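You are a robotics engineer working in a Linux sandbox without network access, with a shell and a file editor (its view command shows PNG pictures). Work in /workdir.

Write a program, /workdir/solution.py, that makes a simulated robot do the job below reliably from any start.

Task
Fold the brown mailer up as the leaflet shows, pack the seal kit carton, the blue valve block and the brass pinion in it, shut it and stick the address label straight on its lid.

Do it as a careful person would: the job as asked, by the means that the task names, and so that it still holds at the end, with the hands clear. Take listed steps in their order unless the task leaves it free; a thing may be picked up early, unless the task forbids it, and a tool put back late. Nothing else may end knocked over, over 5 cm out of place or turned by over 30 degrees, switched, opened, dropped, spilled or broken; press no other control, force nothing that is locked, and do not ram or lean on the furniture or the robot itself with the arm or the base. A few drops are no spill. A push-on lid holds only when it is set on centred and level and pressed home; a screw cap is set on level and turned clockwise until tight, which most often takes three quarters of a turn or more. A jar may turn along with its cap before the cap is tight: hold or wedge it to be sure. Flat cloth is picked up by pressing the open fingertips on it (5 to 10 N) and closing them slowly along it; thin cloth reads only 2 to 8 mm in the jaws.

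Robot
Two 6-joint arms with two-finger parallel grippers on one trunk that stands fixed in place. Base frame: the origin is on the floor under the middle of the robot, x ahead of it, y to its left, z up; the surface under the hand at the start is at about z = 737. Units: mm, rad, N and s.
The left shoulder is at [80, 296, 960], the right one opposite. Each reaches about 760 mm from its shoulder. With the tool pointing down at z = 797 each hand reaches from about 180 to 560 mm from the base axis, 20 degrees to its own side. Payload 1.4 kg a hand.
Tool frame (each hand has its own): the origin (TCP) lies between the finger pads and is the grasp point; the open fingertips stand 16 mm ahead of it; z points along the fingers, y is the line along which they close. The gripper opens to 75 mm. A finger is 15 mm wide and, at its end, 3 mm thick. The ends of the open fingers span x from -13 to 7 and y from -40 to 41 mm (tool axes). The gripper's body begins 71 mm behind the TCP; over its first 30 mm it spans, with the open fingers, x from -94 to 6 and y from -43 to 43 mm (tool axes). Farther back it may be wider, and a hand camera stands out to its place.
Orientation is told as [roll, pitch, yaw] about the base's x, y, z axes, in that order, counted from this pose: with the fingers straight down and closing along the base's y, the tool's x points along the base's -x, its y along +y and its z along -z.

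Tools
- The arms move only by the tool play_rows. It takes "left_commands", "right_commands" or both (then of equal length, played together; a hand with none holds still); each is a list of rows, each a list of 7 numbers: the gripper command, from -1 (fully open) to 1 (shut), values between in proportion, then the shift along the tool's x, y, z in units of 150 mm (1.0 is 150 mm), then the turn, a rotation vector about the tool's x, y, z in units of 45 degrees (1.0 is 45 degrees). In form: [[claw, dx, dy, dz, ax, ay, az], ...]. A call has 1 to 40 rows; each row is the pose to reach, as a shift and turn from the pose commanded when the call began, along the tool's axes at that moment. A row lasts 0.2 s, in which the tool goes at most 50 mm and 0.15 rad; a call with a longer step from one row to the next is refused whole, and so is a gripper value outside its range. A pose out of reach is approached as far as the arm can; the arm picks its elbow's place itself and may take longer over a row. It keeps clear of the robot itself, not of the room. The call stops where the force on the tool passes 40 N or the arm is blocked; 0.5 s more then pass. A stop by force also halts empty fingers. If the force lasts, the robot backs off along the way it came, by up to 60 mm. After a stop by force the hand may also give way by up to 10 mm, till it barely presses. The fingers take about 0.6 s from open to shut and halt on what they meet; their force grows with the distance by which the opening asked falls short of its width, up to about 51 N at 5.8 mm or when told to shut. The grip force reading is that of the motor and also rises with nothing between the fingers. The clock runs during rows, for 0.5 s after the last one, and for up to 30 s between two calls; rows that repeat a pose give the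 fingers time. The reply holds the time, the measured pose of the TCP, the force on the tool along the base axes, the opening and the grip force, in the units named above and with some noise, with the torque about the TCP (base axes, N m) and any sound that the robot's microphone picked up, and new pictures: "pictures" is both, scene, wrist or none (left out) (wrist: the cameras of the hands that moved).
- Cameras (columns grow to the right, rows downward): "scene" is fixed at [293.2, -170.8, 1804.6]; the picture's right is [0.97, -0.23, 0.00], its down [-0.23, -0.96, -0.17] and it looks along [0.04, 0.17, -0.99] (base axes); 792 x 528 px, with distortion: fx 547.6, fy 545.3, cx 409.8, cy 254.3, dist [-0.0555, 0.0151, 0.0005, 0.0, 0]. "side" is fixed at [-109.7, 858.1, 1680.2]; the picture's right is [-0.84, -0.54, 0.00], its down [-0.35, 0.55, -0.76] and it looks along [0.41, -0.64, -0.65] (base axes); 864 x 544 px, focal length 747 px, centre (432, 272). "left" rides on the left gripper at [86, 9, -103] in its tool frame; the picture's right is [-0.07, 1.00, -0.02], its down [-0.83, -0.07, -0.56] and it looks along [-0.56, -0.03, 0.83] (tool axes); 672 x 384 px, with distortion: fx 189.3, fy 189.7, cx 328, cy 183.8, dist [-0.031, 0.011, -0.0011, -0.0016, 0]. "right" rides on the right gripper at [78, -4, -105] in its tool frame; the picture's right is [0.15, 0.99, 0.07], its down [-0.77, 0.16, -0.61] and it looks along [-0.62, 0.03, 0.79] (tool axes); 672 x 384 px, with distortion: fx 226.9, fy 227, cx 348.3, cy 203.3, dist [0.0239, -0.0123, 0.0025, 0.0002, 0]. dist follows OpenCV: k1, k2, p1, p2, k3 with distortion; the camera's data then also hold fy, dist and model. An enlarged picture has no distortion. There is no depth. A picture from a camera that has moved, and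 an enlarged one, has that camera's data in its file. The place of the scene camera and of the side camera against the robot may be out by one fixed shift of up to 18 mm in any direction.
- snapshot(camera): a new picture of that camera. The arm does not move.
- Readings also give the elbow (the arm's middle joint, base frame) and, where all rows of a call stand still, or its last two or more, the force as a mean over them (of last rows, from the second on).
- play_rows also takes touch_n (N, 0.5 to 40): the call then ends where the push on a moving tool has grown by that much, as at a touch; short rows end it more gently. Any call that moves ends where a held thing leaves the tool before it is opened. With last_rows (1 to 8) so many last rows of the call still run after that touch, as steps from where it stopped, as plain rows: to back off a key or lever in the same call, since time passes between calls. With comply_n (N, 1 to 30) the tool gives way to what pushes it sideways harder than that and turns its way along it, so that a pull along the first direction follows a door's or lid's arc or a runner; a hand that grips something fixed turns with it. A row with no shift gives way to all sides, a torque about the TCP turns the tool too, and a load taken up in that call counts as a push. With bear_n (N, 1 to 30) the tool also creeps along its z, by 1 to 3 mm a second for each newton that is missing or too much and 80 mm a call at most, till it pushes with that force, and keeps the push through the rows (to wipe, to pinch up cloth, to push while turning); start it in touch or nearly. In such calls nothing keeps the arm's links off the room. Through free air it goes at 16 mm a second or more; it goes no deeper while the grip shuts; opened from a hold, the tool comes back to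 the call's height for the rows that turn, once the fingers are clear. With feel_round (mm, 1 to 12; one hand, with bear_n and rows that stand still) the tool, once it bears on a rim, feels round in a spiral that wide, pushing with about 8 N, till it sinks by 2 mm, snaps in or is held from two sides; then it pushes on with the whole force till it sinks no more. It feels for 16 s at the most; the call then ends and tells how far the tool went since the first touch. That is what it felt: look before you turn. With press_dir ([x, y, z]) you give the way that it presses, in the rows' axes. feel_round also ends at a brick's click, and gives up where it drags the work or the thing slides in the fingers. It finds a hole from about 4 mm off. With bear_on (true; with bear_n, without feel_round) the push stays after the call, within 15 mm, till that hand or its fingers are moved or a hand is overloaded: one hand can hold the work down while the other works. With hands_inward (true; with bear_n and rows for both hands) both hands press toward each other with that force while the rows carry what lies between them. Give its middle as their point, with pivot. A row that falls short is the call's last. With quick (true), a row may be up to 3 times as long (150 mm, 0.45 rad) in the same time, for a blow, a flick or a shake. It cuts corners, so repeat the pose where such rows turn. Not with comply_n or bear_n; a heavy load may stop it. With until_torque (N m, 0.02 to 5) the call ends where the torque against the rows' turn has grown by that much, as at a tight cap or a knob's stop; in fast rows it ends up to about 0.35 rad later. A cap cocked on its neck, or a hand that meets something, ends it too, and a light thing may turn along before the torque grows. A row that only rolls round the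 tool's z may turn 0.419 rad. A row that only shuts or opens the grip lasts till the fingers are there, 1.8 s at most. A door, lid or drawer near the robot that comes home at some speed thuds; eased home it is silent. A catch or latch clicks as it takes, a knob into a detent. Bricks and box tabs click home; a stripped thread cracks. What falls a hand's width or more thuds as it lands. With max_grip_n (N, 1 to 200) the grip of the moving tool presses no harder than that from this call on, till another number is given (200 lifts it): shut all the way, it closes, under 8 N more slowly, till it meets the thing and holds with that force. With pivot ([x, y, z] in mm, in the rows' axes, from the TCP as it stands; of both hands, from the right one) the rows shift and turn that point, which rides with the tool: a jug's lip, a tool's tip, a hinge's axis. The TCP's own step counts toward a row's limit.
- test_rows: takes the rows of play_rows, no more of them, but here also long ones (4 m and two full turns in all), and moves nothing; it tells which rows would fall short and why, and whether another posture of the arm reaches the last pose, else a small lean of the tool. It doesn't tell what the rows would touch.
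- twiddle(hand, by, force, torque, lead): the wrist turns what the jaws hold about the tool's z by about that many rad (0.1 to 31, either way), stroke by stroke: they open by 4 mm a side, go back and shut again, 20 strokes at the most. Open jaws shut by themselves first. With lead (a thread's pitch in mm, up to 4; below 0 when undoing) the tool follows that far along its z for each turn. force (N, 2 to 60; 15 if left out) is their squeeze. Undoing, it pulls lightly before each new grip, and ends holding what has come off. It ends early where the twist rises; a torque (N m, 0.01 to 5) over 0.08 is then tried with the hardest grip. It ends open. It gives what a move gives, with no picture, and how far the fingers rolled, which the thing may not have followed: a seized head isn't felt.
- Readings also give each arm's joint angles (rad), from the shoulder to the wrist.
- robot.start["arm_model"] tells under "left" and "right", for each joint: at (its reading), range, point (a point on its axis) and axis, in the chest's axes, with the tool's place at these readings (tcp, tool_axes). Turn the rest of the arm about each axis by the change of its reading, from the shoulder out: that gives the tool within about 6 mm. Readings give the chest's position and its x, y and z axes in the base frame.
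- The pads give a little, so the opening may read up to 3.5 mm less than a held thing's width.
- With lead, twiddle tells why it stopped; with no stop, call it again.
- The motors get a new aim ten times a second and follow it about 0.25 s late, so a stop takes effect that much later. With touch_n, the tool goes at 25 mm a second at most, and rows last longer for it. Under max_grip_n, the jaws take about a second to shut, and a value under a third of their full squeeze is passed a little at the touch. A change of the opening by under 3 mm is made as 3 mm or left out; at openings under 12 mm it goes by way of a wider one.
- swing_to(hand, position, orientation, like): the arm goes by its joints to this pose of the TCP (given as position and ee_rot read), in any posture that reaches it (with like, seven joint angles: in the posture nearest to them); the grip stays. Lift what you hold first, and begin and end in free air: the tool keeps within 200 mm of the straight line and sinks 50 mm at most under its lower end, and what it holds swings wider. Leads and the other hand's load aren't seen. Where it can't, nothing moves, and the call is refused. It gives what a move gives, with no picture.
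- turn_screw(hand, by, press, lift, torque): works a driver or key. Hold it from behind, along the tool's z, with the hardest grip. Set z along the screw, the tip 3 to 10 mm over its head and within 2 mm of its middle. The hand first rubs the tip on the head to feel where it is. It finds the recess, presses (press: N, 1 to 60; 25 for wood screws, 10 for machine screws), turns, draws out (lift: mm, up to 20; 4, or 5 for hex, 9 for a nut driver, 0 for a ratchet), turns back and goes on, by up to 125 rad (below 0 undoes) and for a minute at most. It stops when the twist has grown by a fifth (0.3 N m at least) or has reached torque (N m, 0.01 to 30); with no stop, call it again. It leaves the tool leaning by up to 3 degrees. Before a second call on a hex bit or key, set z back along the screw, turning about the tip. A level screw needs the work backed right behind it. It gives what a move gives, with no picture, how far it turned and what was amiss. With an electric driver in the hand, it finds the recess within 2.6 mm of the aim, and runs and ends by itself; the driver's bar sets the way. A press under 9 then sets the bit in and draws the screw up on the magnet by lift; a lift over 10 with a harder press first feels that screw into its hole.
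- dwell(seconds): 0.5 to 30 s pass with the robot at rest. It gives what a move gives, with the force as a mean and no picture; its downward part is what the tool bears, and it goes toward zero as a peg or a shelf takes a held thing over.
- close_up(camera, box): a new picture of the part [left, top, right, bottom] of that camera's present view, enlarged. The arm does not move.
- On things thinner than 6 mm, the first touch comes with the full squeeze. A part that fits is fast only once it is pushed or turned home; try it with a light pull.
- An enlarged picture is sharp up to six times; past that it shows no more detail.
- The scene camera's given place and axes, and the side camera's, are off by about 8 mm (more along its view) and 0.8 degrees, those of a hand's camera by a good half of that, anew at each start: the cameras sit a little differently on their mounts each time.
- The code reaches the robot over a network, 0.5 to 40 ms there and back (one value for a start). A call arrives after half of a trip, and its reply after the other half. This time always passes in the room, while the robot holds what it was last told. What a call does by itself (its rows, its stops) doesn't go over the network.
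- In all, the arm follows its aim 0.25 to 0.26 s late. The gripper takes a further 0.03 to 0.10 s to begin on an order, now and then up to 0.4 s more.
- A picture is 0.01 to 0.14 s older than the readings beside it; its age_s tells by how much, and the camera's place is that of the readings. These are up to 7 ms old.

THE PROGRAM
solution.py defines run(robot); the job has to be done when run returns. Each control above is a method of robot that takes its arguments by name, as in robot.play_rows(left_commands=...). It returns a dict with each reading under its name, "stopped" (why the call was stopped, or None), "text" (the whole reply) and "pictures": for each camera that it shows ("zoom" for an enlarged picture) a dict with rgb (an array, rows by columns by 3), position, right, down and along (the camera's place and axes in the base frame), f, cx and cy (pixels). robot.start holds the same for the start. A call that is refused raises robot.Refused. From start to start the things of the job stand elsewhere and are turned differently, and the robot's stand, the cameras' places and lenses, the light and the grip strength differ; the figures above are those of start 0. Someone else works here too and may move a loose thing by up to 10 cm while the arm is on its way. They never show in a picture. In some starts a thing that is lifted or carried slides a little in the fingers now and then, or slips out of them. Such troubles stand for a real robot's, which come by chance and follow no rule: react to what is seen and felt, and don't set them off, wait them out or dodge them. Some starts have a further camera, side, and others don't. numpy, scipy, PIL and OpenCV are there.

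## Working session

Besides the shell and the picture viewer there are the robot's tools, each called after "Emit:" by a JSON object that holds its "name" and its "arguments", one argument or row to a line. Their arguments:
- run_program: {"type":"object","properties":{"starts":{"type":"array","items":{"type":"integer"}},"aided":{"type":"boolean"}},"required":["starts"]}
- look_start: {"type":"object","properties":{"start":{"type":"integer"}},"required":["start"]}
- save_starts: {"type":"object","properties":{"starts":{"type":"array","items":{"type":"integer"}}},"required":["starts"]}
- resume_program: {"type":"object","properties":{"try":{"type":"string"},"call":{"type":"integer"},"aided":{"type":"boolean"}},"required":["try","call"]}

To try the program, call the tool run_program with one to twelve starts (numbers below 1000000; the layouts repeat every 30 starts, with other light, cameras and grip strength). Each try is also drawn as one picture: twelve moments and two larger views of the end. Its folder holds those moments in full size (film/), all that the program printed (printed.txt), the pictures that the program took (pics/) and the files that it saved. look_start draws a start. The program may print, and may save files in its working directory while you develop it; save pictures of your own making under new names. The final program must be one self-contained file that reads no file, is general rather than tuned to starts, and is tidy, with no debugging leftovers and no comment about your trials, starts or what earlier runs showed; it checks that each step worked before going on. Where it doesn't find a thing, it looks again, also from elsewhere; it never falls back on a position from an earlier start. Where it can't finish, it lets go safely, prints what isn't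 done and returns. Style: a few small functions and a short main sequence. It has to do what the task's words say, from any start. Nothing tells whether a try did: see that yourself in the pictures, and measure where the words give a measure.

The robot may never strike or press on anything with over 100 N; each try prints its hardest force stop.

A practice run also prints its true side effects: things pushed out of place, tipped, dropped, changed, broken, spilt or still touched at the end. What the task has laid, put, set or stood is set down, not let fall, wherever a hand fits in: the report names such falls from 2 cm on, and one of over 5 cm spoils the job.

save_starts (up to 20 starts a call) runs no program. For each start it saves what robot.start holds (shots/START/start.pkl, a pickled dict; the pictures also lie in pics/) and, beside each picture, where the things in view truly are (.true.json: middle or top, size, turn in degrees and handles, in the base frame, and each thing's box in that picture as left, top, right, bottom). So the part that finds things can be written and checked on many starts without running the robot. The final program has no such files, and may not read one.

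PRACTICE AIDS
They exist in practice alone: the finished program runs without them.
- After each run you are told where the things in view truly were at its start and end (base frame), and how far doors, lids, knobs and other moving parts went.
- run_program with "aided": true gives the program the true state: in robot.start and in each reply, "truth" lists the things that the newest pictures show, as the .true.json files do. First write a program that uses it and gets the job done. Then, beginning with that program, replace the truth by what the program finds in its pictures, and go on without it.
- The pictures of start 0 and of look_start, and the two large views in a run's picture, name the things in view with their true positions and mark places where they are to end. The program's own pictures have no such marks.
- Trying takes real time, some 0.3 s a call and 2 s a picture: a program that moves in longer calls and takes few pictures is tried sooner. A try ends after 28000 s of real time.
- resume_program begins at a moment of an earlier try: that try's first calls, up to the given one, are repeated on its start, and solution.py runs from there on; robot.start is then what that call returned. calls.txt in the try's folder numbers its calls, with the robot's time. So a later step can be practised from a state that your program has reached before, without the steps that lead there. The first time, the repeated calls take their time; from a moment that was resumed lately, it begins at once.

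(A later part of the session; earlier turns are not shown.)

```bash
cd /workdir && cat src/find.py src/fold.py
```

```text
# ---------------------------------------------------------------- finding the things

LOOKS = [((0, 60, 120), -Z, Y - X), ((40, 190, 50), (0, -0.1, -1), -X), ((0, 120, 60), (0, -1.2, -1), -X),
         ((60, 60, 50), (0.6, -0.3, -1), -X), ((20, 40, 50), (0.6, -0.4, -1), Y), ((-90, 70, 50), -Z, Y),
         ((-60, 200, 100), -Z, Y - X)]


def seek(bench, name):
    """Looks for a thing all over the table, if need be with the hands' cameras too. Returns its place and heading."""
    bench.park()
    wanted = PATTERNS.get(name) or bench.box.pattern(), vec(450, 50, bench.box.pose[2]), 640, 1360
    found = [spot(bench.overview(), *wanted)]
    for hand, x, y in (bench.left, 390, 340), (bench.left, 280, 520), (bench.right, 390, -380):
        if found[-1][0] < 0.42:
            bench.swing(hand, vec(x, y, 950), DOWN)
            found.append(spot(bench.view(hand), *wanted))
            bench.park(hand)
    score, place, heading = max(found, key=lambda f: f[0])
    spotted(bench, name, score, place, heading, len(found))  #DEV
    bench.expect(score > 0.32, f"the {name} is not to be seen")
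    return place, heading


def calibrate(bench, around):
    """Learns where the hands and the cameras truly are, from pictures of the flat blank taken around a given pose."""
    views = {hand: [] for hand in bench.hands}
    for hand in bench.hands:
        bench.go(hand, to(gap=75))
        for p, pointing, camera_side in LOOKS:
            p, R = around.placed(hand.sign, p, attitude(pointing, camera_side))[:2]
            if bench.easiest(hand, [p], [R], 75)[0] > 5:
                bench.swing(hand, p, R)
                views[hand].append(bench.view(hand))
        bench.park(hand)
    everything = sum(views.values(), [bench.overview(bench.box(90, 0, 0), 330)])
    keep(bench, *everything)  #DEV
    if not bench.scene_error.any():
        bench.scene_error[:3] = rough_shift(everything[1:], bench.box)
        bench.box.pose[:3] += bench.scene_error[:3]
    unknowns = [(bench.box.pose, (30, 30, 10, 5)), (bench.scene_error, SCENE_SPREAD)] + [(hand.error, ARM_SPREAD) for hand in views]
    count = align(everything, bench.box, unknowns, 40, [match_fingertips(v) for v in views.values()])
    calibrated(bench, count, len(everything))  #DEV


def map_table(bench):
    """The bare top is what has the table's smoothly changing colour and hangs together with the mailer's place."""
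    view, grid = bench.overview(), TABLE + bench.box.pose[2] * Z
    rgb, colour, (x, y, _) = sample(view.rgb, view.pixels(grid)), table_colour(view, grid), np.moveaxis(grid / 500, -1, 0)
    terms = np.dstack([x ** 0, x, y, x * x, x * y, y * y])
    for limit in 0.5, 0.4, 0.35:
        top = contrast(rgb, colour)[..., 3] < limit
        colour = (terms @ np.linalg.lstsq(terms[top], rgb[top], rcond=None)[0]).clip(0)
    card = covered(bench.box.faces(), bench.box(1e4 * Z), grid.reshape(-1, 3)).reshape(top.shape)
    parts = [np.linalg.norm(grid - place, axis=-1) < 55 for place, _ in bench.parts.values()]
    top = ndimage.median_filter(top, 5) | ndimage.binary_dilation(card, iterations=2) | np.any(parts, axis=0)
    cores = ndimage.label(ndimage.distance_transform_edt(top) > 10)[0]
    top = ndimage.distance_transform_edt(cores != np.median(cores[card & (cores > 0)])) <= 10
    top |= card | ndimage.binary_closing(top, iterations=4)
    bench.free_top = 5 * (ndimage.distance_transform_edt(top) - ndimage.distance_transform_edt(~top))
    save(np.nan_to_num(np.where((abs(bench.free_top) < 6)[..., None], (255, 0, 0), rgb))[::-1, ::-1].astype(np.uint8))  #DEV


def find_label(bench):
    place, heading = seek(bench, "label")
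    bench.label = label = Label(*place + 75 * Z, heading)
    align([bench.overview(label.pose[:3], 160)], label, [(label.pose, (8, 8, 0, 5))], 14)
    spotted(bench, 'label', 1, label.pose[:3], label.pose[3], 0)  #DEV
    bench.blocks = [CHEST, SHOULDER, (label.pose[:3] + 23 * toward(X, Y, label.pose[3]) - 75 * Z, label.pose[3], (71, 60, 75))]


def survey(bench):
    place, heading = seek(bench, "mailer")
    bench.box = Mailer(*place, heading)
    calibrate(bench, Mailer(380, 0, 820, 0))
    find_label(bench)
    bench.parts = {name: seek(bench, name) for name in PARTS}
    map_table(bench)


# ---------------------------------------------------------------- making room

def apart(a, b):
    """How far two poses of the mailer are from each other, in mm at its flaps."""
    return np.linalg.norm((a - b) * (1, 1, 0, 3))


class Need:
    """The space that a step takes, in the mailer's axes, and the place chosen for it."""

    def __init__(self, rehearsal, action):
        box, rehearsal.poses = rehearsal.box, {}
        self.outline = box.local(rim(box)[0]) * LEVEL
        action(rehearsal)
        self.poses, self.place = list(rehearsal.poses.values()), None

    def room(self, bench, places):
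        origin, R = places[:, :3], np.array([spin(heading * Z) for heading in places[:, 3]])
        hands = [room(bench.blocks, sign, origin + R @ p, R @ axes, gap) for sign, p, axes, gap in self.poses]
        return np.min([self.spare(bench, places) / 2, *hands], axis=0)

    def spare(self, bench, places):
        """How far the outline stays from what is in its way. It may hang over the table's near edge."""
        spokes = np.array([self.outline @ spin(heading * Z).T for heading in places[:, 3]])
        edge, overhang = places[:, None, :3] + spokes, 0.3 * (67 - spokes[..., 0]).clip(0)
        return np.minimum((bench.inland(edge) + overhang).min(1), outside(edge, *bench.blocks[-1]))

    def route(self, bench, start):
        """Poses from `start` to the chosen place, each moved aside as far as the outline needs."""
        aside = np.array([(x, y, 0, 0) for x in range(-120, 41, 8) for y in range(-80, 81, 16)])
        poses = np.linspace(start, self.place, int(apart(start, self.place) / 20) + 3)[1:]
        poses[:, 2] = start[2]
        for pose in poses[:-1]:
            pose += aside[(self.spare(bench, pose + aside).clip(None, 6) - np.linalg.norm(aside, axis=1) / 3).argmax()]
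        return poses


def make_plan(bench):
    """Chooses where the mailer is to lie for each step, so that the hands have room and it is seldom moved."""
    rehearsal, z = Rehearsal(bench), bench.box.pose[2]
    bench.plan = {name: Need(rehearsal, action) for name, (_, _, action) in STEPS.items()}
    places = np.array([(x, y, z, h) for x in range(290, 431, 10) for y in range(-60, 221, 20) for h in range(-40, 31, 5)])
    liking = -np.linalg.norm((places - (380, 0, z, 0)) / (30, 30, 1, 6), axis=1)
    needs = list(bench.plan.values())
    rooms = np.array([need.room(bench, places) for need in needs])
    while needs:
        serves = np.logical_and.accumulate(rooms >= np.minimum(rooms.max(1, keepdims=True) - 2, 7))
        count = serves.any(1).sum()
        best = np.where(serves[count - 1], rooms[:count].min(0).clip(None, 15) + liking, -np.inf).argmax()
        for need in needs[:count]:
            need.place = places[best]
        log('plan', count, places[best], rooms[:count, best])  #DEV
        needs, rooms = needs[count:], rooms[count:]


def make_room(bench, name):
    """Slides the mailer to the place chosen for a step, unless it lies well enough."""
    need, slide = bench.plan[name], STEPS[name][0]
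    for slack in 35, 15, 20, 30, 40:
        here, there = need.room(bench, np.array([bench.box.pose, need.place]))
        if here > min(there - 2.5, 5) and apart(bench.box.pose, need.place) < slack or apart(bench.box.pose, need.place) < slack / 5:
            break
        slide(bench, [Mailer(*pose) for pose in need.route(bench, bench.box.pose) if abs(pose[3] - bench.box.pose[3]) < 50])
        bench.locate()


def drag(bench, route, grip=vec(10, 140, 3), force=8):
    """Presses a fingertip of each hand on the mailer and slides it along."""
    box, strokes, heading = bench.box, {}, (bench.box.pose[3] + route[-1].pose[3]) / 2
    for hand in bench.hands:
        p = spin(-heading * (abs(heading) > 30) * Z) @ (grip * (1, hand.sign, 1))
        out = unit((box(p) - shoulder(hand.sign)) * LEVEL)
        choices = [attitude(k * out - Z - 0.2 * hand.sign * Y, side) for side in (-X, hand.sign * np.cross(Z, out)) for k in (0, 0.3, 0.6)]
        R = bench.easiest(hand, [box(p), box(p + 110 * Z), *(stop(p) - 25 * X for stop in route)], choices, 0)[1]
        bench.swing(hand, box(p + 110 * Z), R)
        strokes[hand] = [to(box(p + 20 * Z), gap=0), to(box(p - 3 * Z), speed=60), to(force=-force * Z)]
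    bench.move(strokes)
    paths = {hand: [hand.at] + [stop(box.local(hand.at)) for stop in route] for hand in strokes}
    bench.move({hand: [to(b, force=force * (0.38 * unit(b - a) - Z), speed=300) for a, b in zip(path, path[1:])]
                for hand, path in paths.items()})
    state(bench, 'drag')  #DEV
    for _ in range(3):
        bench.move({hand: [to(hand.p + (path[-1] - hand.at).clip(-8, 8) * LEVEL, force=None)] for hand, path in paths.items()})
    state(bench, 'drag')  #DEV
    bench.move({hand: [to(hand.at, force=-force * Z), to(), to(hand.at + 90 * Z), to(hand.at + (0, 90 * hand.sign, 130))] for hand in paths})
    box.pose[:] = route[-1].pose
    bench.park()


# ---------------------------------------------------------------- folding

def finger(R, gap, side):
    """From the middle between the fingertips to the one on this side."""
    return R[:, 1] * np.sign(R[:, 1] @ side) * gap / 2


def hold_down(bench, hand, x, y, R=attitude((0, -0.6, -1), Y), gap=60):
    p = vec(x, y, 3)
    if hand.push.any():
        bench.work(hand, to(bench.where(hand)), to(bench.where(hand) + 20 * Z))
    else:
        bench.reach(hand, p + 130 * Z, R)
    bench.work(hand, to(p + 20 * Z, R, gap), to(p - 2 * Z, speed=60), to(p, force=-18 * Z))
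    state(bench, 'hold')  #DEV


def let_go(bench, hand, gap=None):
    p, back = bench.where(hand), -hand.R[:, 2] @ bench.box.R * (1, hand.sign, 1)
    bench.work(hand, to(p), to(gap=gap, wait=0.4), to(p + 50 * back + 50 * Z), to((-40, 230, 170)))


def lift_edge(bench, hand, crease, out, length, R, angle, push=7, gap=70):
    """Presses one finger's pad against the cut edge of a flap that lies flat and carries it up round its crease."""
    pivot = crease - finger(R, gap, out)
    beside = pivot + (length + 8) * out
    bench.reach(hand, beside + 110 * Z, R)
    for down in 3, 5, 2:
        bench.work(hand, to(beside + 45 * Z, R, gap), to(beside - 3 * Z, speed=60), to(force=-5 * Z))
        level = (bench.where(hand) - beside) * Z
        bench.work(hand, to(pivot + length * out + level, force=-7 * out - down * Z, speed=30))
        state(bench, 'edge')  #DEV
        radius = np.clip((bench.where(hand) - pivot) @ out, length - 12, length)
        bench.work(hand, *(to(pivot + radius * toward(out, Z, a), force=-push * toward(out, Z, a - 20), speed=80)
                           for a in np.arange(angle, 5, -12)[::-1]))
        state(bench, 'lift')  #DEV
        if bench.meets(hand):
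            return
    raise Failed("the edge of a flap slips off the finger")


def ear_grip(end, wall, ear, slant, along=44, out=38):
    """The pose for pinching an ear at the front (-1) or back (1) end, with its wall and itself folded that far."""
    up, inward = toward(end * X, Z, wall), toward(Z, -end * X, wall)
    way = toward(Y, inward, ear)
    return vec(66.5 * end, 105, 1.5) + along * up + out * way, attitude(-toward(way, up, slant), -end * up)


def raise_front(bench, side):
    hand = getattr(bench, side)
    hold_down(bench, bench.other(hand), -25, 55)
    lift_edge(bench, hand, vec(-95, 105, 0), Y, 61.6, leaning(0, 6), 42)
    bench.work(hand, to(bench.where(hand)), to((-100, 165, 50)))
    state(bench, 'rel')  #DEV
    R = ear_grip(-1, 0, 38, 4)[1]
    bench.work(hand, to((-110, 185, 38), R, 24), to((-110, 152, 15), speed=60), to(*ear_grip(-1, 0, 36, 4), speed=40), to(gap=0, wait=0.6))
    state(bench, 'pinch')  #DEV
    bench.pinches(hand, 0.8, 5, "the front ear")
    bench.work(hand, *(to(*ear_grip(-1, a, 43, 4)) for a in (10, 20, 30)), to(wait=1))
    state(bench, 'up')  #DEV
    bench.work(hand, to(*ear_grip(-1, 16, 38, 4)), to(gap=24, wait=0.4), to(*ear_grip(-1, 16, 38, 4, out=85)))
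    R = attitude((0, -0.3, -1), -X)
    bench.work(hand, to((-110, 155, 60), R, 0), to((-112, 156, 3), speed=80), to(force=-4 * Z, wait=2))
    state(bench, 'flat')  #DEV
    bench.work(hand, to((-110, 156, 90)), to((-40, 230, 170)))
    let_go(bench, bench.other(hand))
    bench.box.folded(14, "front")


def bend_front(bench, side, y):
    hand, crease, R = getattr(bench, side), vec(-66.5, y, 0), attitude((0.1, -0.2, -1), Y)
    hold_down(bench, bench.other(hand), 25, 37 - y, attitude((0, -0.8, -1), -X), 0)
    lift_edge(bench, hand, crease, -X, 69, R, 60, gap=50)
    R, pivot = attitude((0.12, -0.6, -1), Y), crease - finger(R, 20, -X) + 8 * Y
    for a, f in (80, 4), (95, 6), (110, 6.5), (125, 6), (140, 5), (152, 4), (156, 9), (158, 14):
        bench.work(hand, to(pivot + 53 * toward(-X, Z, a) + 3 * Z, R, 20, force=f * toward(Z, X, a), speed=70))
        state(bench, a)  #DEV
    bench.work(hand, to(wait=3))
    state(bench, 'over'); shot(bench, 'over')  #DEV
    bench.work(hand, *(to(pivot + 58 * toward(-X, Z, a)) for a in (130, 105, 80)), to(pivot + (-10, 0, 130)), to((-40, 230, 170)))
    let_go(bench, bench.other(hand))
    bench.box.folded(81, "front")


def fold_front_ear(bench, side):
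    """One finger swings the ear in and squeezes it toward the wall, which the other finger backs."""
    hand = getattr(bench, side)
    R, hinge, other = attitude((0.1, -0.45, -1), Y), (-66.5, 105, 1.5) + 45 * toward(-X, Z, 83), bench.other(hand)
    bench.reach(other, hinge + (0, -10, 80), R)
    bench.work(other, to(gap=40), to(hinge - 45 * Y, speed=80), to(gap=0, wait=0.6), to(force=-15 * Z))
    state(bench, 'hold')  #DEV
    bench.pinches(other, 0.8, 5, "the front wall")

    def straddle(angle, behind):
        inner = 38 * toward(Y, X, angle) - 3 * toward(X, -Y, angle)
        return to(hinge + (inner[0] - behind) / 2 * X + inner[1] * Y, R, max(inner[0] + behind, 0), speed=60)

    bench.reach(hand, hinge + (-14, 40, 80), R)
    bench.work(hand, to(gap=0), to(hinge + (-14, 40, 0)))
    for a, b in (20, 14), (50, 14), (75, 14), (95, 14), (120, 10), (145, 4), (160, 2):
        bench.work(hand, straddle(a, b))
        state(bench, a)  #DEV
    bench.work(hand, to(wait=2), straddle(130, 8), straddle(100, 12), straddle(75, 12), to(hinge + (12, 15, 80)), to((-40, 230, 170)))
    let_go(bench, other, 30)
    bench.box.folded(85, side + " front ear")


def fold_back_ear(bench, side):
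    hand, crease, R = getattr(bench, side), vec(90, 105, 0), leaning(4, 11)
    hold_down(bench, bench.other(hand), 30, 55)
    lift_edge(bench, hand, crease, Y, 61.6, leaning(1, 6), 60)
    for a in (85, 110, 130, 148, 160):
        bench.work(hand, to(crease - finger(R, 16, Y) + 46 * toward(Y, Z, a) + 3 * Z, R, gap=16, force=1.5 * toward(Z, -Y, a), speed=70))
        state(bench, a)  #DEV
    bench.work(hand, to(wait=2), *(to(crease - finger(R, 16, Y) + 48 * toward(Y, Z, a)) for a in (135, 110, 80)), to(crease + 130 * Z), to((-40, 230, 170)))
    let_go(bench, bench.other(hand))
    bench.box.folded(85, side + " back ear")


def raise_back(bench):
    """The hands swing the back wall up by its ears, one after the other; the right one keeps hold."""
    for hand, first, last, slant in (bench.left, 0, 36, -5), (bench.right, 36, 91, 45):
        p, R = ear_grip(1, first, 88, slant, 38, 38)
        bench.reach(hand, p + 80 * Z, attitude((0.2, 0, -1), -X))
        bench.work(hand, to(p + 45 * Z, R, 36), to(p, speed=80), to(gap=0, wait=0.6), to(force=-6 * Z))
        state(bench, 'pinch')  #DEV
        bench.pinches(hand, 0.8, 5, "the back ear")
        if first:
            let_go(bench, bench.left, 30)
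        bench.work(hand, *(to(*ear_grip(1, wall, 88, slant, 38, 38), force=-6 * Z) for wall in np.linspace(first, last, 5)))
        state(bench, last)  #DEV
    bench.box.folded(88, "back")


def leaning(ahead, inward):
    """Tool axes with the camera toward the robot and the fingers pointing down, ahead and inward by these degrees."""
    return spin(-inward * X) @ spin(-ahead * Y) @ DOWN


def tip_box(bench, hand, degrees):
    """The hand that holds one side rocks the box on that side's lower edge, which raises the other side."""
    edge, turn = bench.box(0, 110 * hand.sign, 0), spin(-hand.sign * degrees * bench.box.R[:, 0])
    bench.go(hand, to(edge + turn @ (hand.p - edge), turn @ hand.R, force=hand.push * Z))
    state(bench, 'tip')  #DEV


def roll_side(bench, hand):
    """The outer finger brings the flap up and over the ears; then it backs the wall while the inner one rolls it in."""
    def astride(inner, outer):
        (y, z), (wide, rise) = np.add(inner, outer) / 2, np.subtract(outer, inner)
        return to((25, y, z), leaning(36, np.degrees(np.arctan2(-rise, wide))), np.hypot(wide, rise), -2.5 * Z, 60)

    foot, ridge, R = vec(0, 108.3, 0), vec(10, 104, 74), leaning(32, 17)
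    tip_box(bench, bench.other(hand), 6)
    lift_edge(bench, hand, foot, Y, 150, leaning(3, 18), 32, 5, 50)
    tip_box(bench, bench.other(hand), -6)
    bench.work(hand, *(to(foot + r * toward(Y, Z, a) - finger(R, 50, Y), R) for r, a in ((138, 52), (132, 70), (128, 86))),
               *(to(ridge + 46 * toward(Y, Z, a) - finger(R, gap, Y), R, gap, 2.5 * toward(Z, -Y, a), 60)
                 for a, gap in ((110, 50), (135, 50), (160, 50), (175, 50), (175, 0))))
    state(bench, 'level')  #DEV
    tips = [((75, 103), (76, 103)), ((78, 105), (152, 96)), ((75, 102), (138, 62)), ((58, 94), (106, 62)),
            ((52, 74), (106, 58)), ((56, 52), (108, 48)), ((68, 36), (110, 36)), ((83, 22), (111, 22))]
    bench.work(hand, *(astride(*pair) for pair in tips))
    state(bench, 'in')  #DEV


def press_tabs(bench, hand):
    """Squeezes the rolled wall shut and leans the palm on its ridge till both tabs click."""
    p = vec(28, 105, 20)
    bench.heard, hand.contact = "", vec(8, 0, -82)
    for force in 22, 28, 33, 33:
        bench.work(hand, to(p + 12 * Z, leaning(39, 0), 0, wait=0.6), max_grip_n=200)
        state(bench, 'sq')  #DEV
        bench.work(hand, to(gap=14), to(p, gap=0, wait=0.6), to(p, force=-force * Z, speed=30, wait=0.6), max_grip_n=5)
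        state(bench, force)  #DEV
        if bench.heard.count("click") > 1:
            break
    bench.work(hand, to(p), max_grip_n=200)
    hand.contact = 0 * X


def hold_wall(bench):
    hand = bench.left
    bench.reach(hand, vec(0, 105, 130), leaning(39, 0))
    bench.work(hand, to(gap=40), to((28, 105, 22), speed=80), to(gap=0, wait=0.6))
    state(bench, 'wall')  #DEV
    bench.pinches(hand, 6, 13, "the left wall")


def finish_side(bench, hand):
    roll_side(bench, hand)
    press_tabs(bench, hand)
    for each in bench.other(hand), hand:
        let_go(bench, each, 30)
    bench.box.folded(90, *(f"{hand.side} {panel}" for panel in ("outer", "top", "inner", "front ear", "back ear")))
    bench.box.folded(88, "front")
    bench.box.folded(0.1, "lid")


def first_side(bench):
    raise_back(bench)
    finish_side(bench, bench.left)


def second_side(bench):
    hold_wall(bench)
    bench.go(bench.left, to(force=-10 * Z))
    finish_side(bench, bench.right)


def shift(bench, route):
    """Slides the tray to another place by its left wall."""
    hand, goal = bench.left, route[-1]
    hold_wall(bench)
    p, R = bench.box.local(hand.at), bench.box.R.T @ hand.axes
    bench.box.pose[:] = goal.pose
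    bench.go(hand, to(goal(p), goal.R @ R, speed=60))
    bench.settle(hand)
    let_go(bench, hand, 30)
```

```bash
cd /workdir && cat src/pack.py src/shut.py src/label.py; cat var.py t4.py ed.py dry.py
```

```text
# ---------------------------------------------------------------- the parts

# Width between the jaws, grip force, and the y and heading of the part's place in the box.
PARTS = {"carton": (46, 8, -44, 0), "block": (32, 25, 49, 0), "pinion": (35, 25, 6, -80)}
LEAN = 30


def best_grip(bench, name, leans, blocks):
    place, heading = bench.parts[name]
    turns = range(0, 360, 20 if name == "pinion" else 180)
    grips = [spin((heading + turn) * Z) @ leaning(lean, 0) for lean in leans for turn in turns]
    return bench.easiest(bench.left, [place, place + 110 * Z], grips, 75, 30, blocks)


def upright(pose):
    """The blocks that the tray and its raised lid take."""
    return [(pose[:3], pose[3], (70, 110, 76)), (Mailer(*pose)(106, 0, 0), pose[3], (40, 160, 275))]


def holds(bench, name):
    return abs(bench.left.width - PARTS[name][0]) < 9


def pick(bench, name, leans, blocks=()):
    """Looks at a part from close by and, if it still lies as it did, takes it. Tells whether the hand has it."""
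    hand, (place, heading), (width, force, *_) = bench.left, bench.parts[name], PARTS[name]
    R = best_grip(bench, name, leans, blocks)[1]
    bench.swing(hand, place + 110 * Z, R)
    bench.go(hand, to(place + 70 * Z, gap=75))
    view = bench.view(hand)
    score, *seen = spot(view, PATTERNS[name], place, 40, 40)
    spotted(bench, name, score, *seen, -1); keep(bench, view)  #DEV
    bench.parts[name] = now, turn = seen if score > 0.3 else seek(bench, name)
    turn = 0 if name == "pinion" else (turn - heading + 90) % 180 - 90
    if score <= 0.3 or np.linalg.norm(now - place) > 15 or abs(turn) > 12:
        return False
    bench.go(hand, to(now + 30 * Z, spin(turn * Z) @ R, width + 24), to(now + 2 * Z, speed=60))
    bench.go(hand, to(gap=0, wait=1), max_grip_n=force)
    state(bench, 'grip')  #DEV
    if holds(bench, name):
        bench.go(hand, to(now + 30 * Z, speed=80))
    if not holds(bench, name):
        release(bench)
    return hand.gap == 0


def release(bench):
    hand = bench.left
    state(bench, 'down')  #DEV
    bench.go(hand, to(gap=min(hand.width + 9, 75), wait=1), to(hand.p + 25 * Z, speed=60))
    bench.go(hand, to(hand.p + 85 * Z), max_grip_n=200)


def distance_to(points, places):
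    return cKDTree(np.vstack(points)[:, :2]).query(places[..., :2])[0]


def footprint(outline, pose):
    return Mailer(*pose)(np.vstack([outline * k for k in (1, 0.75, 0.5, 0.25)]))


def clearance(bench, places):
    """How far places are from wherever the mailer will come; it may pass more closely than it may lie."""
    lying, passing, pose = [], [], bench.box.pose
    for need in bench.plan.values():
        *between, last = (footprint(need.outline, p) for p in need.route(bench, pose))
        lying, passing, pose = lying + [last], passing + between, need.place
    return np.minimum(distance_to(lying, places), distance_to(passing, places) + 30)


def draw_near(bench, name, blocks):
    """Presses a fingertip on a part that is beyond the hand's grasp, and draws it in."""
    hand, top = bench.left, bench.parts[name][0] + 16 * Z
    out, mailer = unit((top - shoulder(1)) * LEVEL), footprint(next(iter(bench.plan.values())).outline, bench.box.pose)
    others = [mailer] + [place for other, (place, _) in bench.parts.items() if other != name]
    ways = {a: top - np.linspace(30, 140)[:, None] * (spin(a * Z) @ out) for a in range(-60, 61, 10)}
    end = ways[max(ways, key=lambda a: distance_to(others, ways[a]).clip(0, 60).mean() - abs(a) / 8)][-1]
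    choices = [attitude(toward(-Z, out, lean), np.cross(Z, out)) for lean in range(20, 66, 5)]
    bench.swing(hand, top + 70 * Z - 60 * out, bench.easiest(hand, [top, top + 30 * Z], choices, 0, 8, blocks)[1])
    bench.go(hand, to(top + 25 * Z, gap=0), to(top - 2 * Z, speed=50), to(force=-3 * Z))
    state(bench, 'press'); shot(bench, 'far', bench.box.local(top), 150)  #DEV
    bench.go(hand, to(end - 2 * Z, force=-3 * Z, speed=60))
    state(bench, 'drawn')  #DEV
    bench.go(hand, to(hand.at), to(hand.at + 100 * Z))
    bench.parts[name] = seek(bench, name)


def set_aside(bench, name, blocks):
    """Moves a part to a free place within easy reach."""
    hand, leans = bench.left, (LEAN, 15, 0, 40, -12)
    if best_grip(bench, name, leans, blocks)[0] < 4:
        return draw_near(bench, name, blocks)
    if not pick(bench, name, leans, blocks):
        return
    places = TABLE[::2, ::2].reshape(-1, 3) + bench.box.pose[2] * Z
    others = [place for other, (place, _) in bench.parts.items() if other != name] + [shoulder(1)]
    free = np.min([clearance(bench, places), bench.inland(places) + 15, distance_to(others, places) - 5], axis=0)
    place = places[(free.clip(None, 85) - np.linalg.norm((places - (420, 400, 0)) * LEVEL, axis=1) / 8).argmax()]
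    heading = np.degrees(np.arctan2(*(place - shoulder(1))[1::-1]))
    R = spin((heading - np.degrees(np.arctan2(-hand.R[0, 1], hand.R[1, 1]))) * Z) @ hand.R
    log('aside', name, place, heading)  #DEV
    bench.go(hand, to(place + 30 * Z), to(R=R), to(place + Z, speed=60))
    arrived = holds(bench, name)
    release(bench)
    bench.parts[name] = (place, heading) if arrived else seek(bench, name)


def clear_parts(bench):
    """Sees to it that the parts lie out of the mailer's way, and can be picked up once it stands."""
    for _ in range(12):
        free = clearance(bench, np.array([place for place, _ in bench.parts.values()]))
        amiss = [name for name, spare in zip(bench.parts, free)
                 if spare < 68 or best_grip(bench, name, [LEAN], upright(bench.plan["pack the " + name].place))[0] < 7]
        if not amiss:
            break
        set_aside(bench, min(amiss, key=lambda name: np.linalg.norm(bench.parts[name][0] - shoulder(1))), [])


def fetch(bench, name):
    """Picks a part up and brings it over the box."""
    hand, (_, _, y, heading), blocks = bench.left, PARTS[name], upright(bench.box.pose)
    for _ in range(8):
        if best_grip(bench, name, [LEAN], blocks)[0] < 2:
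            set_aside(bench, name, blocks)
        elif pick(bench, name, [LEAN], blocks):
            bench.work(hand, to((0, 280, 30)), to((0, 200, 30), spin(heading * Z) @ leaning(LEAN, 0)))
            if holds(bench, name):
                return
            release(bench)
            bench.parts[name] = seek(bench, name)
    raise Failed(f"the {name} could not be picked up")


def stow(bench, name):
    hand, (_, _, y, heading) = bench.left, PARTS[name]
    bench.work(hand, to((0, 180, 100), spin(heading * Z) @ leaning(LEAN, 0)), to((0, y, 100)), to((0, y, 35), speed=100))
    short = bench.settle(hand) @ bench.box.R * LEVEL
    bench.work(hand, to(short + (0, y, 3), speed=50))
    arrived = holds(bench, name)
    release(bench)
    isinstance(bench, Rehearsal) or keep(bench, bench.view(hand))  #DEV
    bench.work(hand, to((-20, 240, 150)))
    bench.expect(arrived, f"the {name} slipped out of the fingers")
    bench.parts.pop(name, None)


# ---------------------------------------------------------------- shutting

HINGE, TUCK_GRIP = vec(67.5, 0, 74.5), vec(0, 62, 150)
SIDEWAYS, AWAY = attitude((0, -1, -0.75), Z), attitude((0.3, -1, -0.75), Z - X)


def on_lid(angle, p, R=SIDEWAYS, gap=None, force=0 * X, speed=70, wait=0):
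    """A waypoint that is given from the hinge of the upright lid, and tips with the lid by `angle`."""
    turn = spin(-angle * Y)
    return to(HINGE + turn @ p, turn @ R, gap, force, speed, wait)


def hold_tuck(bench, hand):
    p = TUCK_GRIP
    bench.reach(hand, *on_lid(0, p + (0, 90, 60), AWAY)[:2])
    bench.work(hand, to(gap=50), on_lid(0, p + (0, 30, 20), AWAY), on_lid(0, p, spin(-8 * Y) @ SIDEWAYS), on_lid(10, p, gap=0, wait=0.6),
               to(force=-10 * Z))
    state(bench, 'hold')  #DEV


def fold_wing(bench, hand):
    """Swings a wing right round onto the lid, and keeps the two pinched together."""
    def straddle(angle, radius, behind, force):
        ahead, y, _ = radius * toward(Y, X, angle) - 3 * toward(X, -Y, angle)
        return on_lid(10, vec((behind - ahead) / 2, 97 + y, 88), SIDEWAYS, max(ahead + behind, 0), force * toward(-X, -Y, angle))

    bench.reach(hand, *on_lid(10, vec(20, 220, 130), AWAY)[:2])
    bench.work(hand, to(gap=0), on_lid(10, vec(20, 147, 88)))
    for step in (20, 48, 14, 2.5), (50, 48, 14, 3), (75, 48, 14, 3), (95, 46, 14, 3), (120, 44, 10, 2), (145, 42, 4, 1), (165, 38, 2, 0):
        bench.work(hand, straddle(*step))
        state(bench, step[0])  #DEV
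    bench.work(hand, on_lid(10, vec(-2, 61, 88), gap=0, wait=0.6), to(force=-10 * Z))
    state(bench, 'pinch'); shot(bench, 'wing', (30, 0, 130))  #DEV


def crease_tuck(bench):
    """The left hand, which has the tuck flap, bends it while the right one holds the lid."""
    for angle in 25, 50, 76, 76, 55, 35:
        turn = spin(-angle * Y)
        bench.work(bench.left, on_lid(10, 129 * Z + turn @ (TUCK_GRIP - 129 * Z), turn @ SIDEWAYS))
        state(bench, angle)  #DEV
        if angle == 88: shot(bench, 'crease', (30, 0, 160))  #DEV


def leave_lid(bench, hand):
    p = bench.where(hand)
    bench.work(hand, to(p), to(gap=18, wait=0.4), to(p + (0, 55, 10), speed=50), to((30, 230, 200), AWAY))
    state(bench, 'left')  #DEV


def tuck_in(bench):
    """The right hand bends the tuck flap round while the left one holds the lid; together they bring it in behind the front wall."""
    holder, hand = bench.left, bench.right

    def pushing(lid, tuck, force):
        along, normal = toward(Z, -X, lid + tuck), toward(-X, -Z, lid + tuck)
        R = attitude((np.interp(lid + tuck, (90, 170), (0.1, 0.6)), -0.6, -1), Y)
        return to(HINGE + 129 * toward(Z, -X, lid) + 52 * along - 3 * normal - 24 * Y, R, 0, force * normal, 70)

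    def both(lid, tuck, force):
        push = pushing(lid, tuck, force)
        hold = on_lid(lid - 4, vec(-2, 61, 88), force=-push[3] * X - np.interp(lid, (20, 50), (8, 2)) * Z)
        bench.move({hand: [bench.box.placed(hand.sign, *push)], holder: [bench.box.placed(holder.sign, *hold)]})
        state(bench, (lid, tuck))  #DEV

    p, R = pushing(24, 10, 0)[:2]
    bench.work(holder, on_lid(28, vec(-2, 61, 88), force=-6 * Z))
    bench.reach(hand, p + (0, 120, 20), R)
    bench.work(hand, pushing(24, 10, 0))
    for tuck, force in (25, 0), (40, 1), (55, 2.5), (70, 4), (85, 5), (100, 6), (112, 6):
        both(32, tuck, force)
    shot(bench, 'tuck', (0, 0, 140))  #DEV
    bench.expect(np.linalg.norm(hand.p - hand.at) < 25 and bench.meets(hand), "the finger has slipped off the tuck flap")
    for lid in 44, 54, 60, 66:
        both(lid, 112, 5)
    shot(bench, 'in', (0, 0, 110))  #DEV
    both(66, 85, 0)


def press_shut(bench):
    """The right hand takes the lid over from the left one and presses it home."""
    def top(lid):
        return HINGE + 108 * toward(Z, -X, lid) + 2 * Z

    hand = bench.right
    bench.work(hand, to(top(62) + (-55, 0, 20)), to(top(62) + (-20, 0, 40), attitude((0.2, -0.5, -1), Y)), to(top(62) + 15 * Z), to(top(70), force=-5 * Z, speed=50))
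    state(bench, 'top')  #DEV
    bench.go(bench.left, to(gap=12,wait=.4), to(R=spin(6 * bench.box.R[:, 1]) @ bench.left.R))
    for step in (-6, 61, 14), (-8, 80, 20), (-10, 100, 24), (-10, 140, 26):
        bench.work(bench.left, on_lid(66, vec(*step[:2], 88), spin((10+step[1]/10)*Y) @ SIDEWAYS, gap=step[2], speed=40))
        state(bench, step)  #DEV
    bench.work(bench.left, to((30, 230, 200), AWAY))
    shot(bench, 'left', (0, 0, 80))  #DEV
    for lid, force in (70, 3), (78, 4), (86, 5), (90, 8), (90, 15), (90, 22):
        bench.work(hand, to(top(lid), force=-force * Z, speed=40))
        state(bench, (lid, force))  #DEV
    shot(bench, 'pressed', (0, 0, 80))  #DEV
    bench.work(hand, to(bench.where(hand)), to(bench.where(hand) + 20 * Z), to((0, 200, 170), wait=2))
    shot(bench, 'shut', (0, 0, 80))  #DEV


def shut_lid(bench):
    hold_tuck(bench, bench.left)
    fold_wing(bench, bench.right)
    crease_tuck(bench)
    leave_lid(bench, bench.left)
    fold_wing(bench, bench.left)
    leave_lid(bench, bench.right)
    tuck_in(bench)
    press_shut(bench)
    bench.box.folded(90, "front", "back", "lid", "tuck", "left wing", "right wing")


# ---------------------------------------------------------------- the label

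def label_grip(bench):
    """The pitch of the hand that takes the label, and the side that its camera is on."""
    way = toward(X, Y, bench.label.pose[3])
    grips = [attitude(toward(way, -Z, pitch), side * np.cross(Z, way)) for pitch in range(45, 80, 5) for side in (1, -1)]
    places = bench.label.pose[:3] + np.array([-60 * way, 80 * Z - 70 * way, 80 * Z])
    R = bench.easiest(bench.right, places, grips, 0, 6)[1]
    return np.degrees(np.arcsin(-R[2, 2])), np.sign(R[:, 0] @ np.cross(Z, way))


def peel_label(bench):
    """The near finger bends the overhanging end of the label up against the far one; then the hand peels it off."""
    find_label(bench)
    hand, way, (pitch, side) = bench.right, toward(X, Y, bench.label.pose[3]), label_grip(bench)
    bar, R = bench.label.pose[:3] - 14 * way, attitude(toward(way, -Z, pitch), side * np.cross(Z, way))
    gap = 20 / np.cos(np.radians(pitch))
    log(pitch, R[:, 0])  #DEV

    def lifting(angle, reach, gap):
        return to(bar + reach * toward(-way, Z, angle) + 14 * R[:, 2] + finger(R, gap, way), R, gap, speed=15)

    start = lifting(0, 48, gap)[0]
    bench.swing(hand, start + 80 * Z - 15 * way, R)
    bench.go(hand, to(gap=gap), to(start - 15 * way, speed=80), to(start, speed=20))
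    short = bench.settle(hand)
    state(bench, 'start')  #DEV
    for step in (0, 32, gap), (18, 31, gap), (36, 31, gap), (40, 34, 0):
        p, *rest = lifting(*step)
        bench.go(hand, (p + short, *rest))
        state(bench, step)  #DEV
    bench.go(hand, to(wait=0.6))
    p = hand.p
    for k in 0.3, 0.6, 1, 1.4:
        bench.go(hand, to(p + k * 80 * (way + toward(-way, Z, pitch)), speed=30))
        state(bench, k)  #DEV


def stick_label(bench):
    hand, presser, far = bench.right, bench.left, vec(46, 0, 75)
    R = attitude(toward(X, -Z, 30), Y * label_grip(bench)[1] * hand.sign)
    bench.reach(hand, far + (-60, 0, 90), R)
    bench.work(hand, to(far + 81 * toward(-X, Z, 47) + 8 * Z, speed=50))
    short = bench.settle(hand) @ bench.box.R * (1, hand.sign, 1)
    state(bench, 'over')  #DEV
    for a, r in (47, 81), (30, 81), (15, 80), (4, 79):
        bench.work(hand, to(far + short + r * toward(-X, Z, a), speed=30))
        state(bench, a)  #DEV
    R = attitude((0, -0.6, -1), Y)
    bench.reach(presser, vec(25, 60, 170), R)
    bench.work(presser, to((25, 0, 95), gap=0), to((25, 0, 75), force=-6 * Z, speed=40))
    state(bench, 'press')  #DEV
    bench.go(hand, to(hand.p + finger(hand.R, 16, Z), gap=16, wait=0.6))
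    state(bench, 'open')  #DEV
    for _ in range(3):
        bench.go(hand, to(hand.p - 15 * bench.box.R[:, 0], speed=20))
        state(bench, 'out')  #DEV
    bench.go(hand, to(hand.p + 40 * Z))
    bench.park(hand)
    rub_label(bench)


def rub_label(bench):
    presser = bench.left
    for x in 40, 24, 8, -8, -24, -40:
        bench.work(presser, to(bench.where(presser) + 6 * Z), to((x + 3, 0, 84)), to((x + 3, 0, 74), force=-6 * Z, speed=40, wait=0.2))
        state(bench, x)  #DEV
    bench.work(presser, to((0, 100, 170)))
exec(open('/workdir/off.py').read())
import traceback
state=shot=keep=lambda *a,**k:0
class Rb: start=pickle.load(open('/workdir/shots/0/start.pkl','rb'))
B=Bench(Rb); B.label=Label(400,-400,815,0)
_play=Rehearsal.play; TAG={}
def play(s,steps,**k):
    old=dict(s.poses); _play(s,steps,**k); tag='>'.join(f'{f.name}:{f.lineno}' for f in traceback.extract_stack() if f.filename in('fold','shut','label','pack') and f.name not in('first_side','finish_side','second_side'))
    for key,v in s.poses.items():
        if old.get(key) is not v: TAG[id(v)]=tag; KEEP.append(v)
KEEP=[]; Rehearsal.play=play
def why(need,place):
    R=spin(place[3]*Z); out=[]
    for v in need.poses:
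        s,p,A,g=v; P,Q=place[:3]+R@p,R@A; q=joints(s,P,Q); j=np.minimum(q-JOINT_RANGE[:,0],JOINT_RANGE[:,1]-q); l=leeway(s,P,Q)
        out.append((l,'LR'[s<0]+('far' if l<j.min()-.01 else f'J{j.argmin()+1}'),TAG[id(v)]))
        for n,b in zip(('chest','sh','feeder'),B.blocks): out.append((outside(P+skin(g)@Q.T,*b)/2-5,'LR'[s<0]+n,TAG[id(v)]))
    out.sort(); seen={}
    for v,k,t in out:
        if v<out[0][0]+4: seen.setdefault(k,f'{k}={v:.0f}@{t}')
    return ' '.join(seen.values())
def hands(need,places):
    o,R=places[:,:3],np.array([spin(h*Z) for h in places[:,3]])
    return np.min([room(B.blocks,s,o+R@p,R@A,g) for s,p,A,g in need.poses],axis=0)
def layout(n):
    T=truth(n); top=pickle.load(open('/workdir/tops.pkl','rb'))[n]; full=np.zeros(top.shape,np.uint8)
    cv2.fillConvexPoly(full,cv2.convexHull(cv2.findNonZero(top.astype(np.uint8))),1)
    top=top|(full>0)&((TABLE[...,0]<590)|(abs(TABLE[...,1])>380)); B.free_top=5*(ndimage.distance_transform_edt(top)-ndimage.distance_transform_edt(~top))
    L=T['address label']; h=L['yaw']+90; B.blocks=[CHEST,SHOULDER,(vec(*L['centre'])+23*toward(X,Y,h)-75*Z,h,(71,60,75))]
    return T['brown mailer']['centre'][2]-1.5
exec(open('/workdir/var.py').read())
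acts=dict(front=partial(raise_front,side='left'),bend42=partial(bend_front,side='left',y=42),bend80=partial(bend_front,side='left',y=80),ear=partial(fold_front_ear,side='left'),bear=partial(fold_back_ear,side='left'),first=first_side,second=second_side,shut=shut_lid)
for k,a in acts.items():
    need=Need(Rehearsal(B),a); print('##',k,len(need.poses))
    for x in (300,330,360,400,440,470):
        P=np.array([(x,y,740,h) for y in range(-160,161,20) for h in range(-30,31,10)],float); r=hands(need,P); i=r.argmax(); j=len(P)//2
        print(x,'best',P[i,[1,3]].astype(int),round(r[i]),'| y0 h0:',why(need,P[j]))
def edit(name,*pairs):
    f=f'/workdir/src/{name}.py'; s=open(f).read()
    for a,b in zip(pairs[::2],pairs[1::2]):
        assert s.count(a)==1,(name,s.count(a),a); s=s.replace(a,b)
    open(f,'w').write(s)
def redef(name,*defs):
    """replace top-level functions/classes or methods by name"""
    import re
    f=f'/workdir/src/{name}.py'; s=open(f).read()
    for d in defs:
        d=d.strip('\n'); ind=re.match(' *',d)[0]; head=re.match(r' *(def|class) \w+',d)[0]
        m=re.search('^'+head+r'[(:].*\n(('+ind+r' +.*)?\n)*',s,re.M); assert m,head
        tail=m[0][len(m[0].rstrip('\n')):]; s=s[:m.start()]+d+tail+s[m.end():]
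    open(f,'w').write(s)
"""Kinematic dry run of solution.py against a saved start (no physics): dry.py START [x y heading]"""
import sys,pickle,json,glob,os,runpy,traceback,numpy as np
exec(open('/workdir/geo.py').read())
SG={'left':1,'right':-1}
class Mock:
    class Refused(Exception): pass
    def __init__(s,n,box=None):
        s.start=pickle.load(open(f'/workdir/shots/{n}/start.pkl','rb'))
        s.start['truth']=sum([json.load(open(f))['things'] for f in sorted(glob.glob(f'/workdir/shots/{n}/pics/*.true.json'),key=lambda f:'scene' not in f)],[])
        if box: s.start['truth'][0]['centre'][:2]=box[:2]; s.start['truth'][0]['yaw']=box[2]-90
        s.pose={h:(np.array(s.start[h+'_position']),Rotation.from_euler('xyz',s.start[h+'_ee_rot']).as_matrix()@DOWN) for h in SG}
        s.t=0; s.n=0; s.said={}; s.gap={h:75 for h in SG}; s.z=s.start['truth'][0]['centre'][2]
    def say(s,h,kind,v):
        key=(h,kind,' '.join(f'{f.name}:{f.lineno}' for f in traceback.extract_stack() if 'solution' in f.filename and f.name not in('go','move','work','call','run','swing','reach','play','<lambda>','<listcomp>','<dictcomp>','carry_out','make_room')))
        s.said[key]=min(v,s.said.get(key,99))
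    def check(s,h):
        tip=lambda h:(SG[h],s.pose[h][0]+s.pose[h][1]@TIP,s.pose[h][1])
        l=leeway(*tip(h))
        if l<2:
            q=joints(*tip(h)); s.say(h,'far' if q[2]<26 else f'J{np.minimum(q-JOINT_RANGE[:,0],JOINT_RANGE[:,1]-q).argmin()+1}',l)
        a=arm(*tip(h),s.gap[h]); o='left' if h=='right' else 'right'
        if bodydist(a)<13: s.say(h,'BODY',bodydist(a))
        if np.linalg.norm(s.pose[h][0]-s.pose[o][0])<380:
            d=armdist(a,arm(*tip(o),s.gap[o]))
            if d<16: s.say('','ARMS',d)
    def reply(s):
        r=dict(s.start); r['t']=round(s.t,1); s.n+=1
        for h in SG:
            r[h+'_position']=s.pose[h][0].tolist(); r[h+'_ee_rot']=Rotation.from_matrix(s.pose[h][1]@DOWN).as_euler('xyz').tolist(); r[h+'_grip_width']=s.gap[h]
        r['pictures']=dict(r['pictures'],zoom=r['pictures']['scene']); return r
    def swing_to(s,hand,position,orientation,**k):
        s.pose[hand]=(np.array(position),Rotation.from_euler('xyz',orientation).as_matrix()@DOWN); s.check(hand); s.t+=1.2; return s.reply()
    def play_rows(s,**k):
        p0=dict(s.pose); hs=[h for h in SG if h+'_commands' in k]
        for i in range(len(k[hs[0]+'_commands'])):
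            for h in hs:
                r=np.array(k[h+'_commands'][i]); p,R=p0[h]; new=(p+R@r[1:4]*150,R@spin(r[4:]*45))
                if np.linalg.norm(new[0]-s.pose[h][0])>50: s.say(h,'step',0)
                if Rotation.from_matrix(new[1].T@s.pose[h][1]).magnitude()>.15: s.say(h,'turnstep',0)
                s.pose[h]=new; s.gap[h]=(1-r[0])*37.5
            for h in hs: s.check(h)
            s.t+=.2
        s.t+=.5; return s.reply()
    def __getattr__(s,n): return lambda **k: s.reply()
import tempfile; os.chdir(tempfile.mkdtemp())
G={}; exec(compile(open('/workdir/solution.py').read().replace(os.environ.get('OLD','@@'),os.environ.get('NEW','')),'solution.py','exec'),G)
box=[float(x) for x in sys.argv[2:5]] or list(G.get('WORK',[]))
m=Mock(int(sys.argv[1]),box)
def fakespot(view,pat,*a):
    name=next((k for k,v in G['PATTERNS'].items() if v is pat),'mailer')
    if name in BENCH[0].parts: return (1,*BENCH[0].parts[name])
    t=G['TRUTH'][G['NAMES'][name]]; return 1,vec(*t['centre'][:2],m.z-1.5),(t['yaw']+90*(name in('mailer','label')))*(name!='pinion')
def fakemap(A):
    top=pickle.load(open('/workdir/tops.pkl','rb'))[int(sys.argv[1])%30]; T=G['TABLE']; full=np.zeros(top.shape,np.uint8)
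    cv2.fillConvexPoly(full,cv2.convexHull(cv2.findNonZero(top.astype(np.uint8))),1)
    top=top|(full>0)&((T[...,0]<590)|(abs(T[...,1])>380)); A.free_top=5*(ndimage.distance_transform_edt(top)-ndimage.distance_transform_edt(~top))
_dn=G['draw_near']
def dn(A,name,b):
    old=G['seek']; G['seek']=lambda A,n:(A.left.p*LEVEL+(m.z-1.5)*Z,A.parts[n][1]); _dn(A,name,b); G['seek']=old; G['log']('drawn',name,A.parts[name])
G.update(RESUME=None,align=lambda *a,**k:9999,match_fingertips=lambda v:0,DRY=True,spot=fakespot,map_table=fakemap,holds=lambda *a:True,draw_near=dn,save=lambda *a:0,overlay=lambda *a:0,checkpoint=lambda *a:0)
G['Bench'].expect=G['Bench'].check_folds=lambda *a:0; G['Bench'].meets=lambda *a:True
_row=G['Hand'].row
def row(h,p,R,gap,force):
    low=arm(h.sign,p,R,gap,45)[:,2].min()-m.z
    if low<19: m.say(h.side,'LOW',low)
    a=arm(h.sign,p,R,gap,45); h.dry=p,R
    for n,(c,nn) in zip(G['PANELS'],BENCH[0].box.faces() if BENCH[0].box else []):
        if c[:,2].max()>m.z+12 and os.environ.get('FACES'):
            near=a[((a>c.min(0)-12)&(a<c.max(0)+12)).all(1)]
            if len(near) and facedist(near,c,nn)<8: m.say(h.side,n,facedist(near,c,nn))
    return _row(h,p,R,gap,force)
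BENCH=[]; _init=G['Bench'].__init__
def init(s,r): _init(s,r); BENCH.append(s)
G['Bench'].__init__=init
G['Hand'].at=property(lambda h:h.p)
G['Hand'].row=row
G['run'](m)
out={}
for k,v in m.said.items(): out.setdefault(k[:2],[]).append(f"{k[2].replace(' ','>')}={round(v)}")
for k,v in out.items(): print('!!',*k,*v[:8])
print('dry: t',round(m.t),'calls',m.n); os.system('grep -E "^(EXC|plan|aside|drawn)" log.txt | tr -s "\n " "; "; echo')
```

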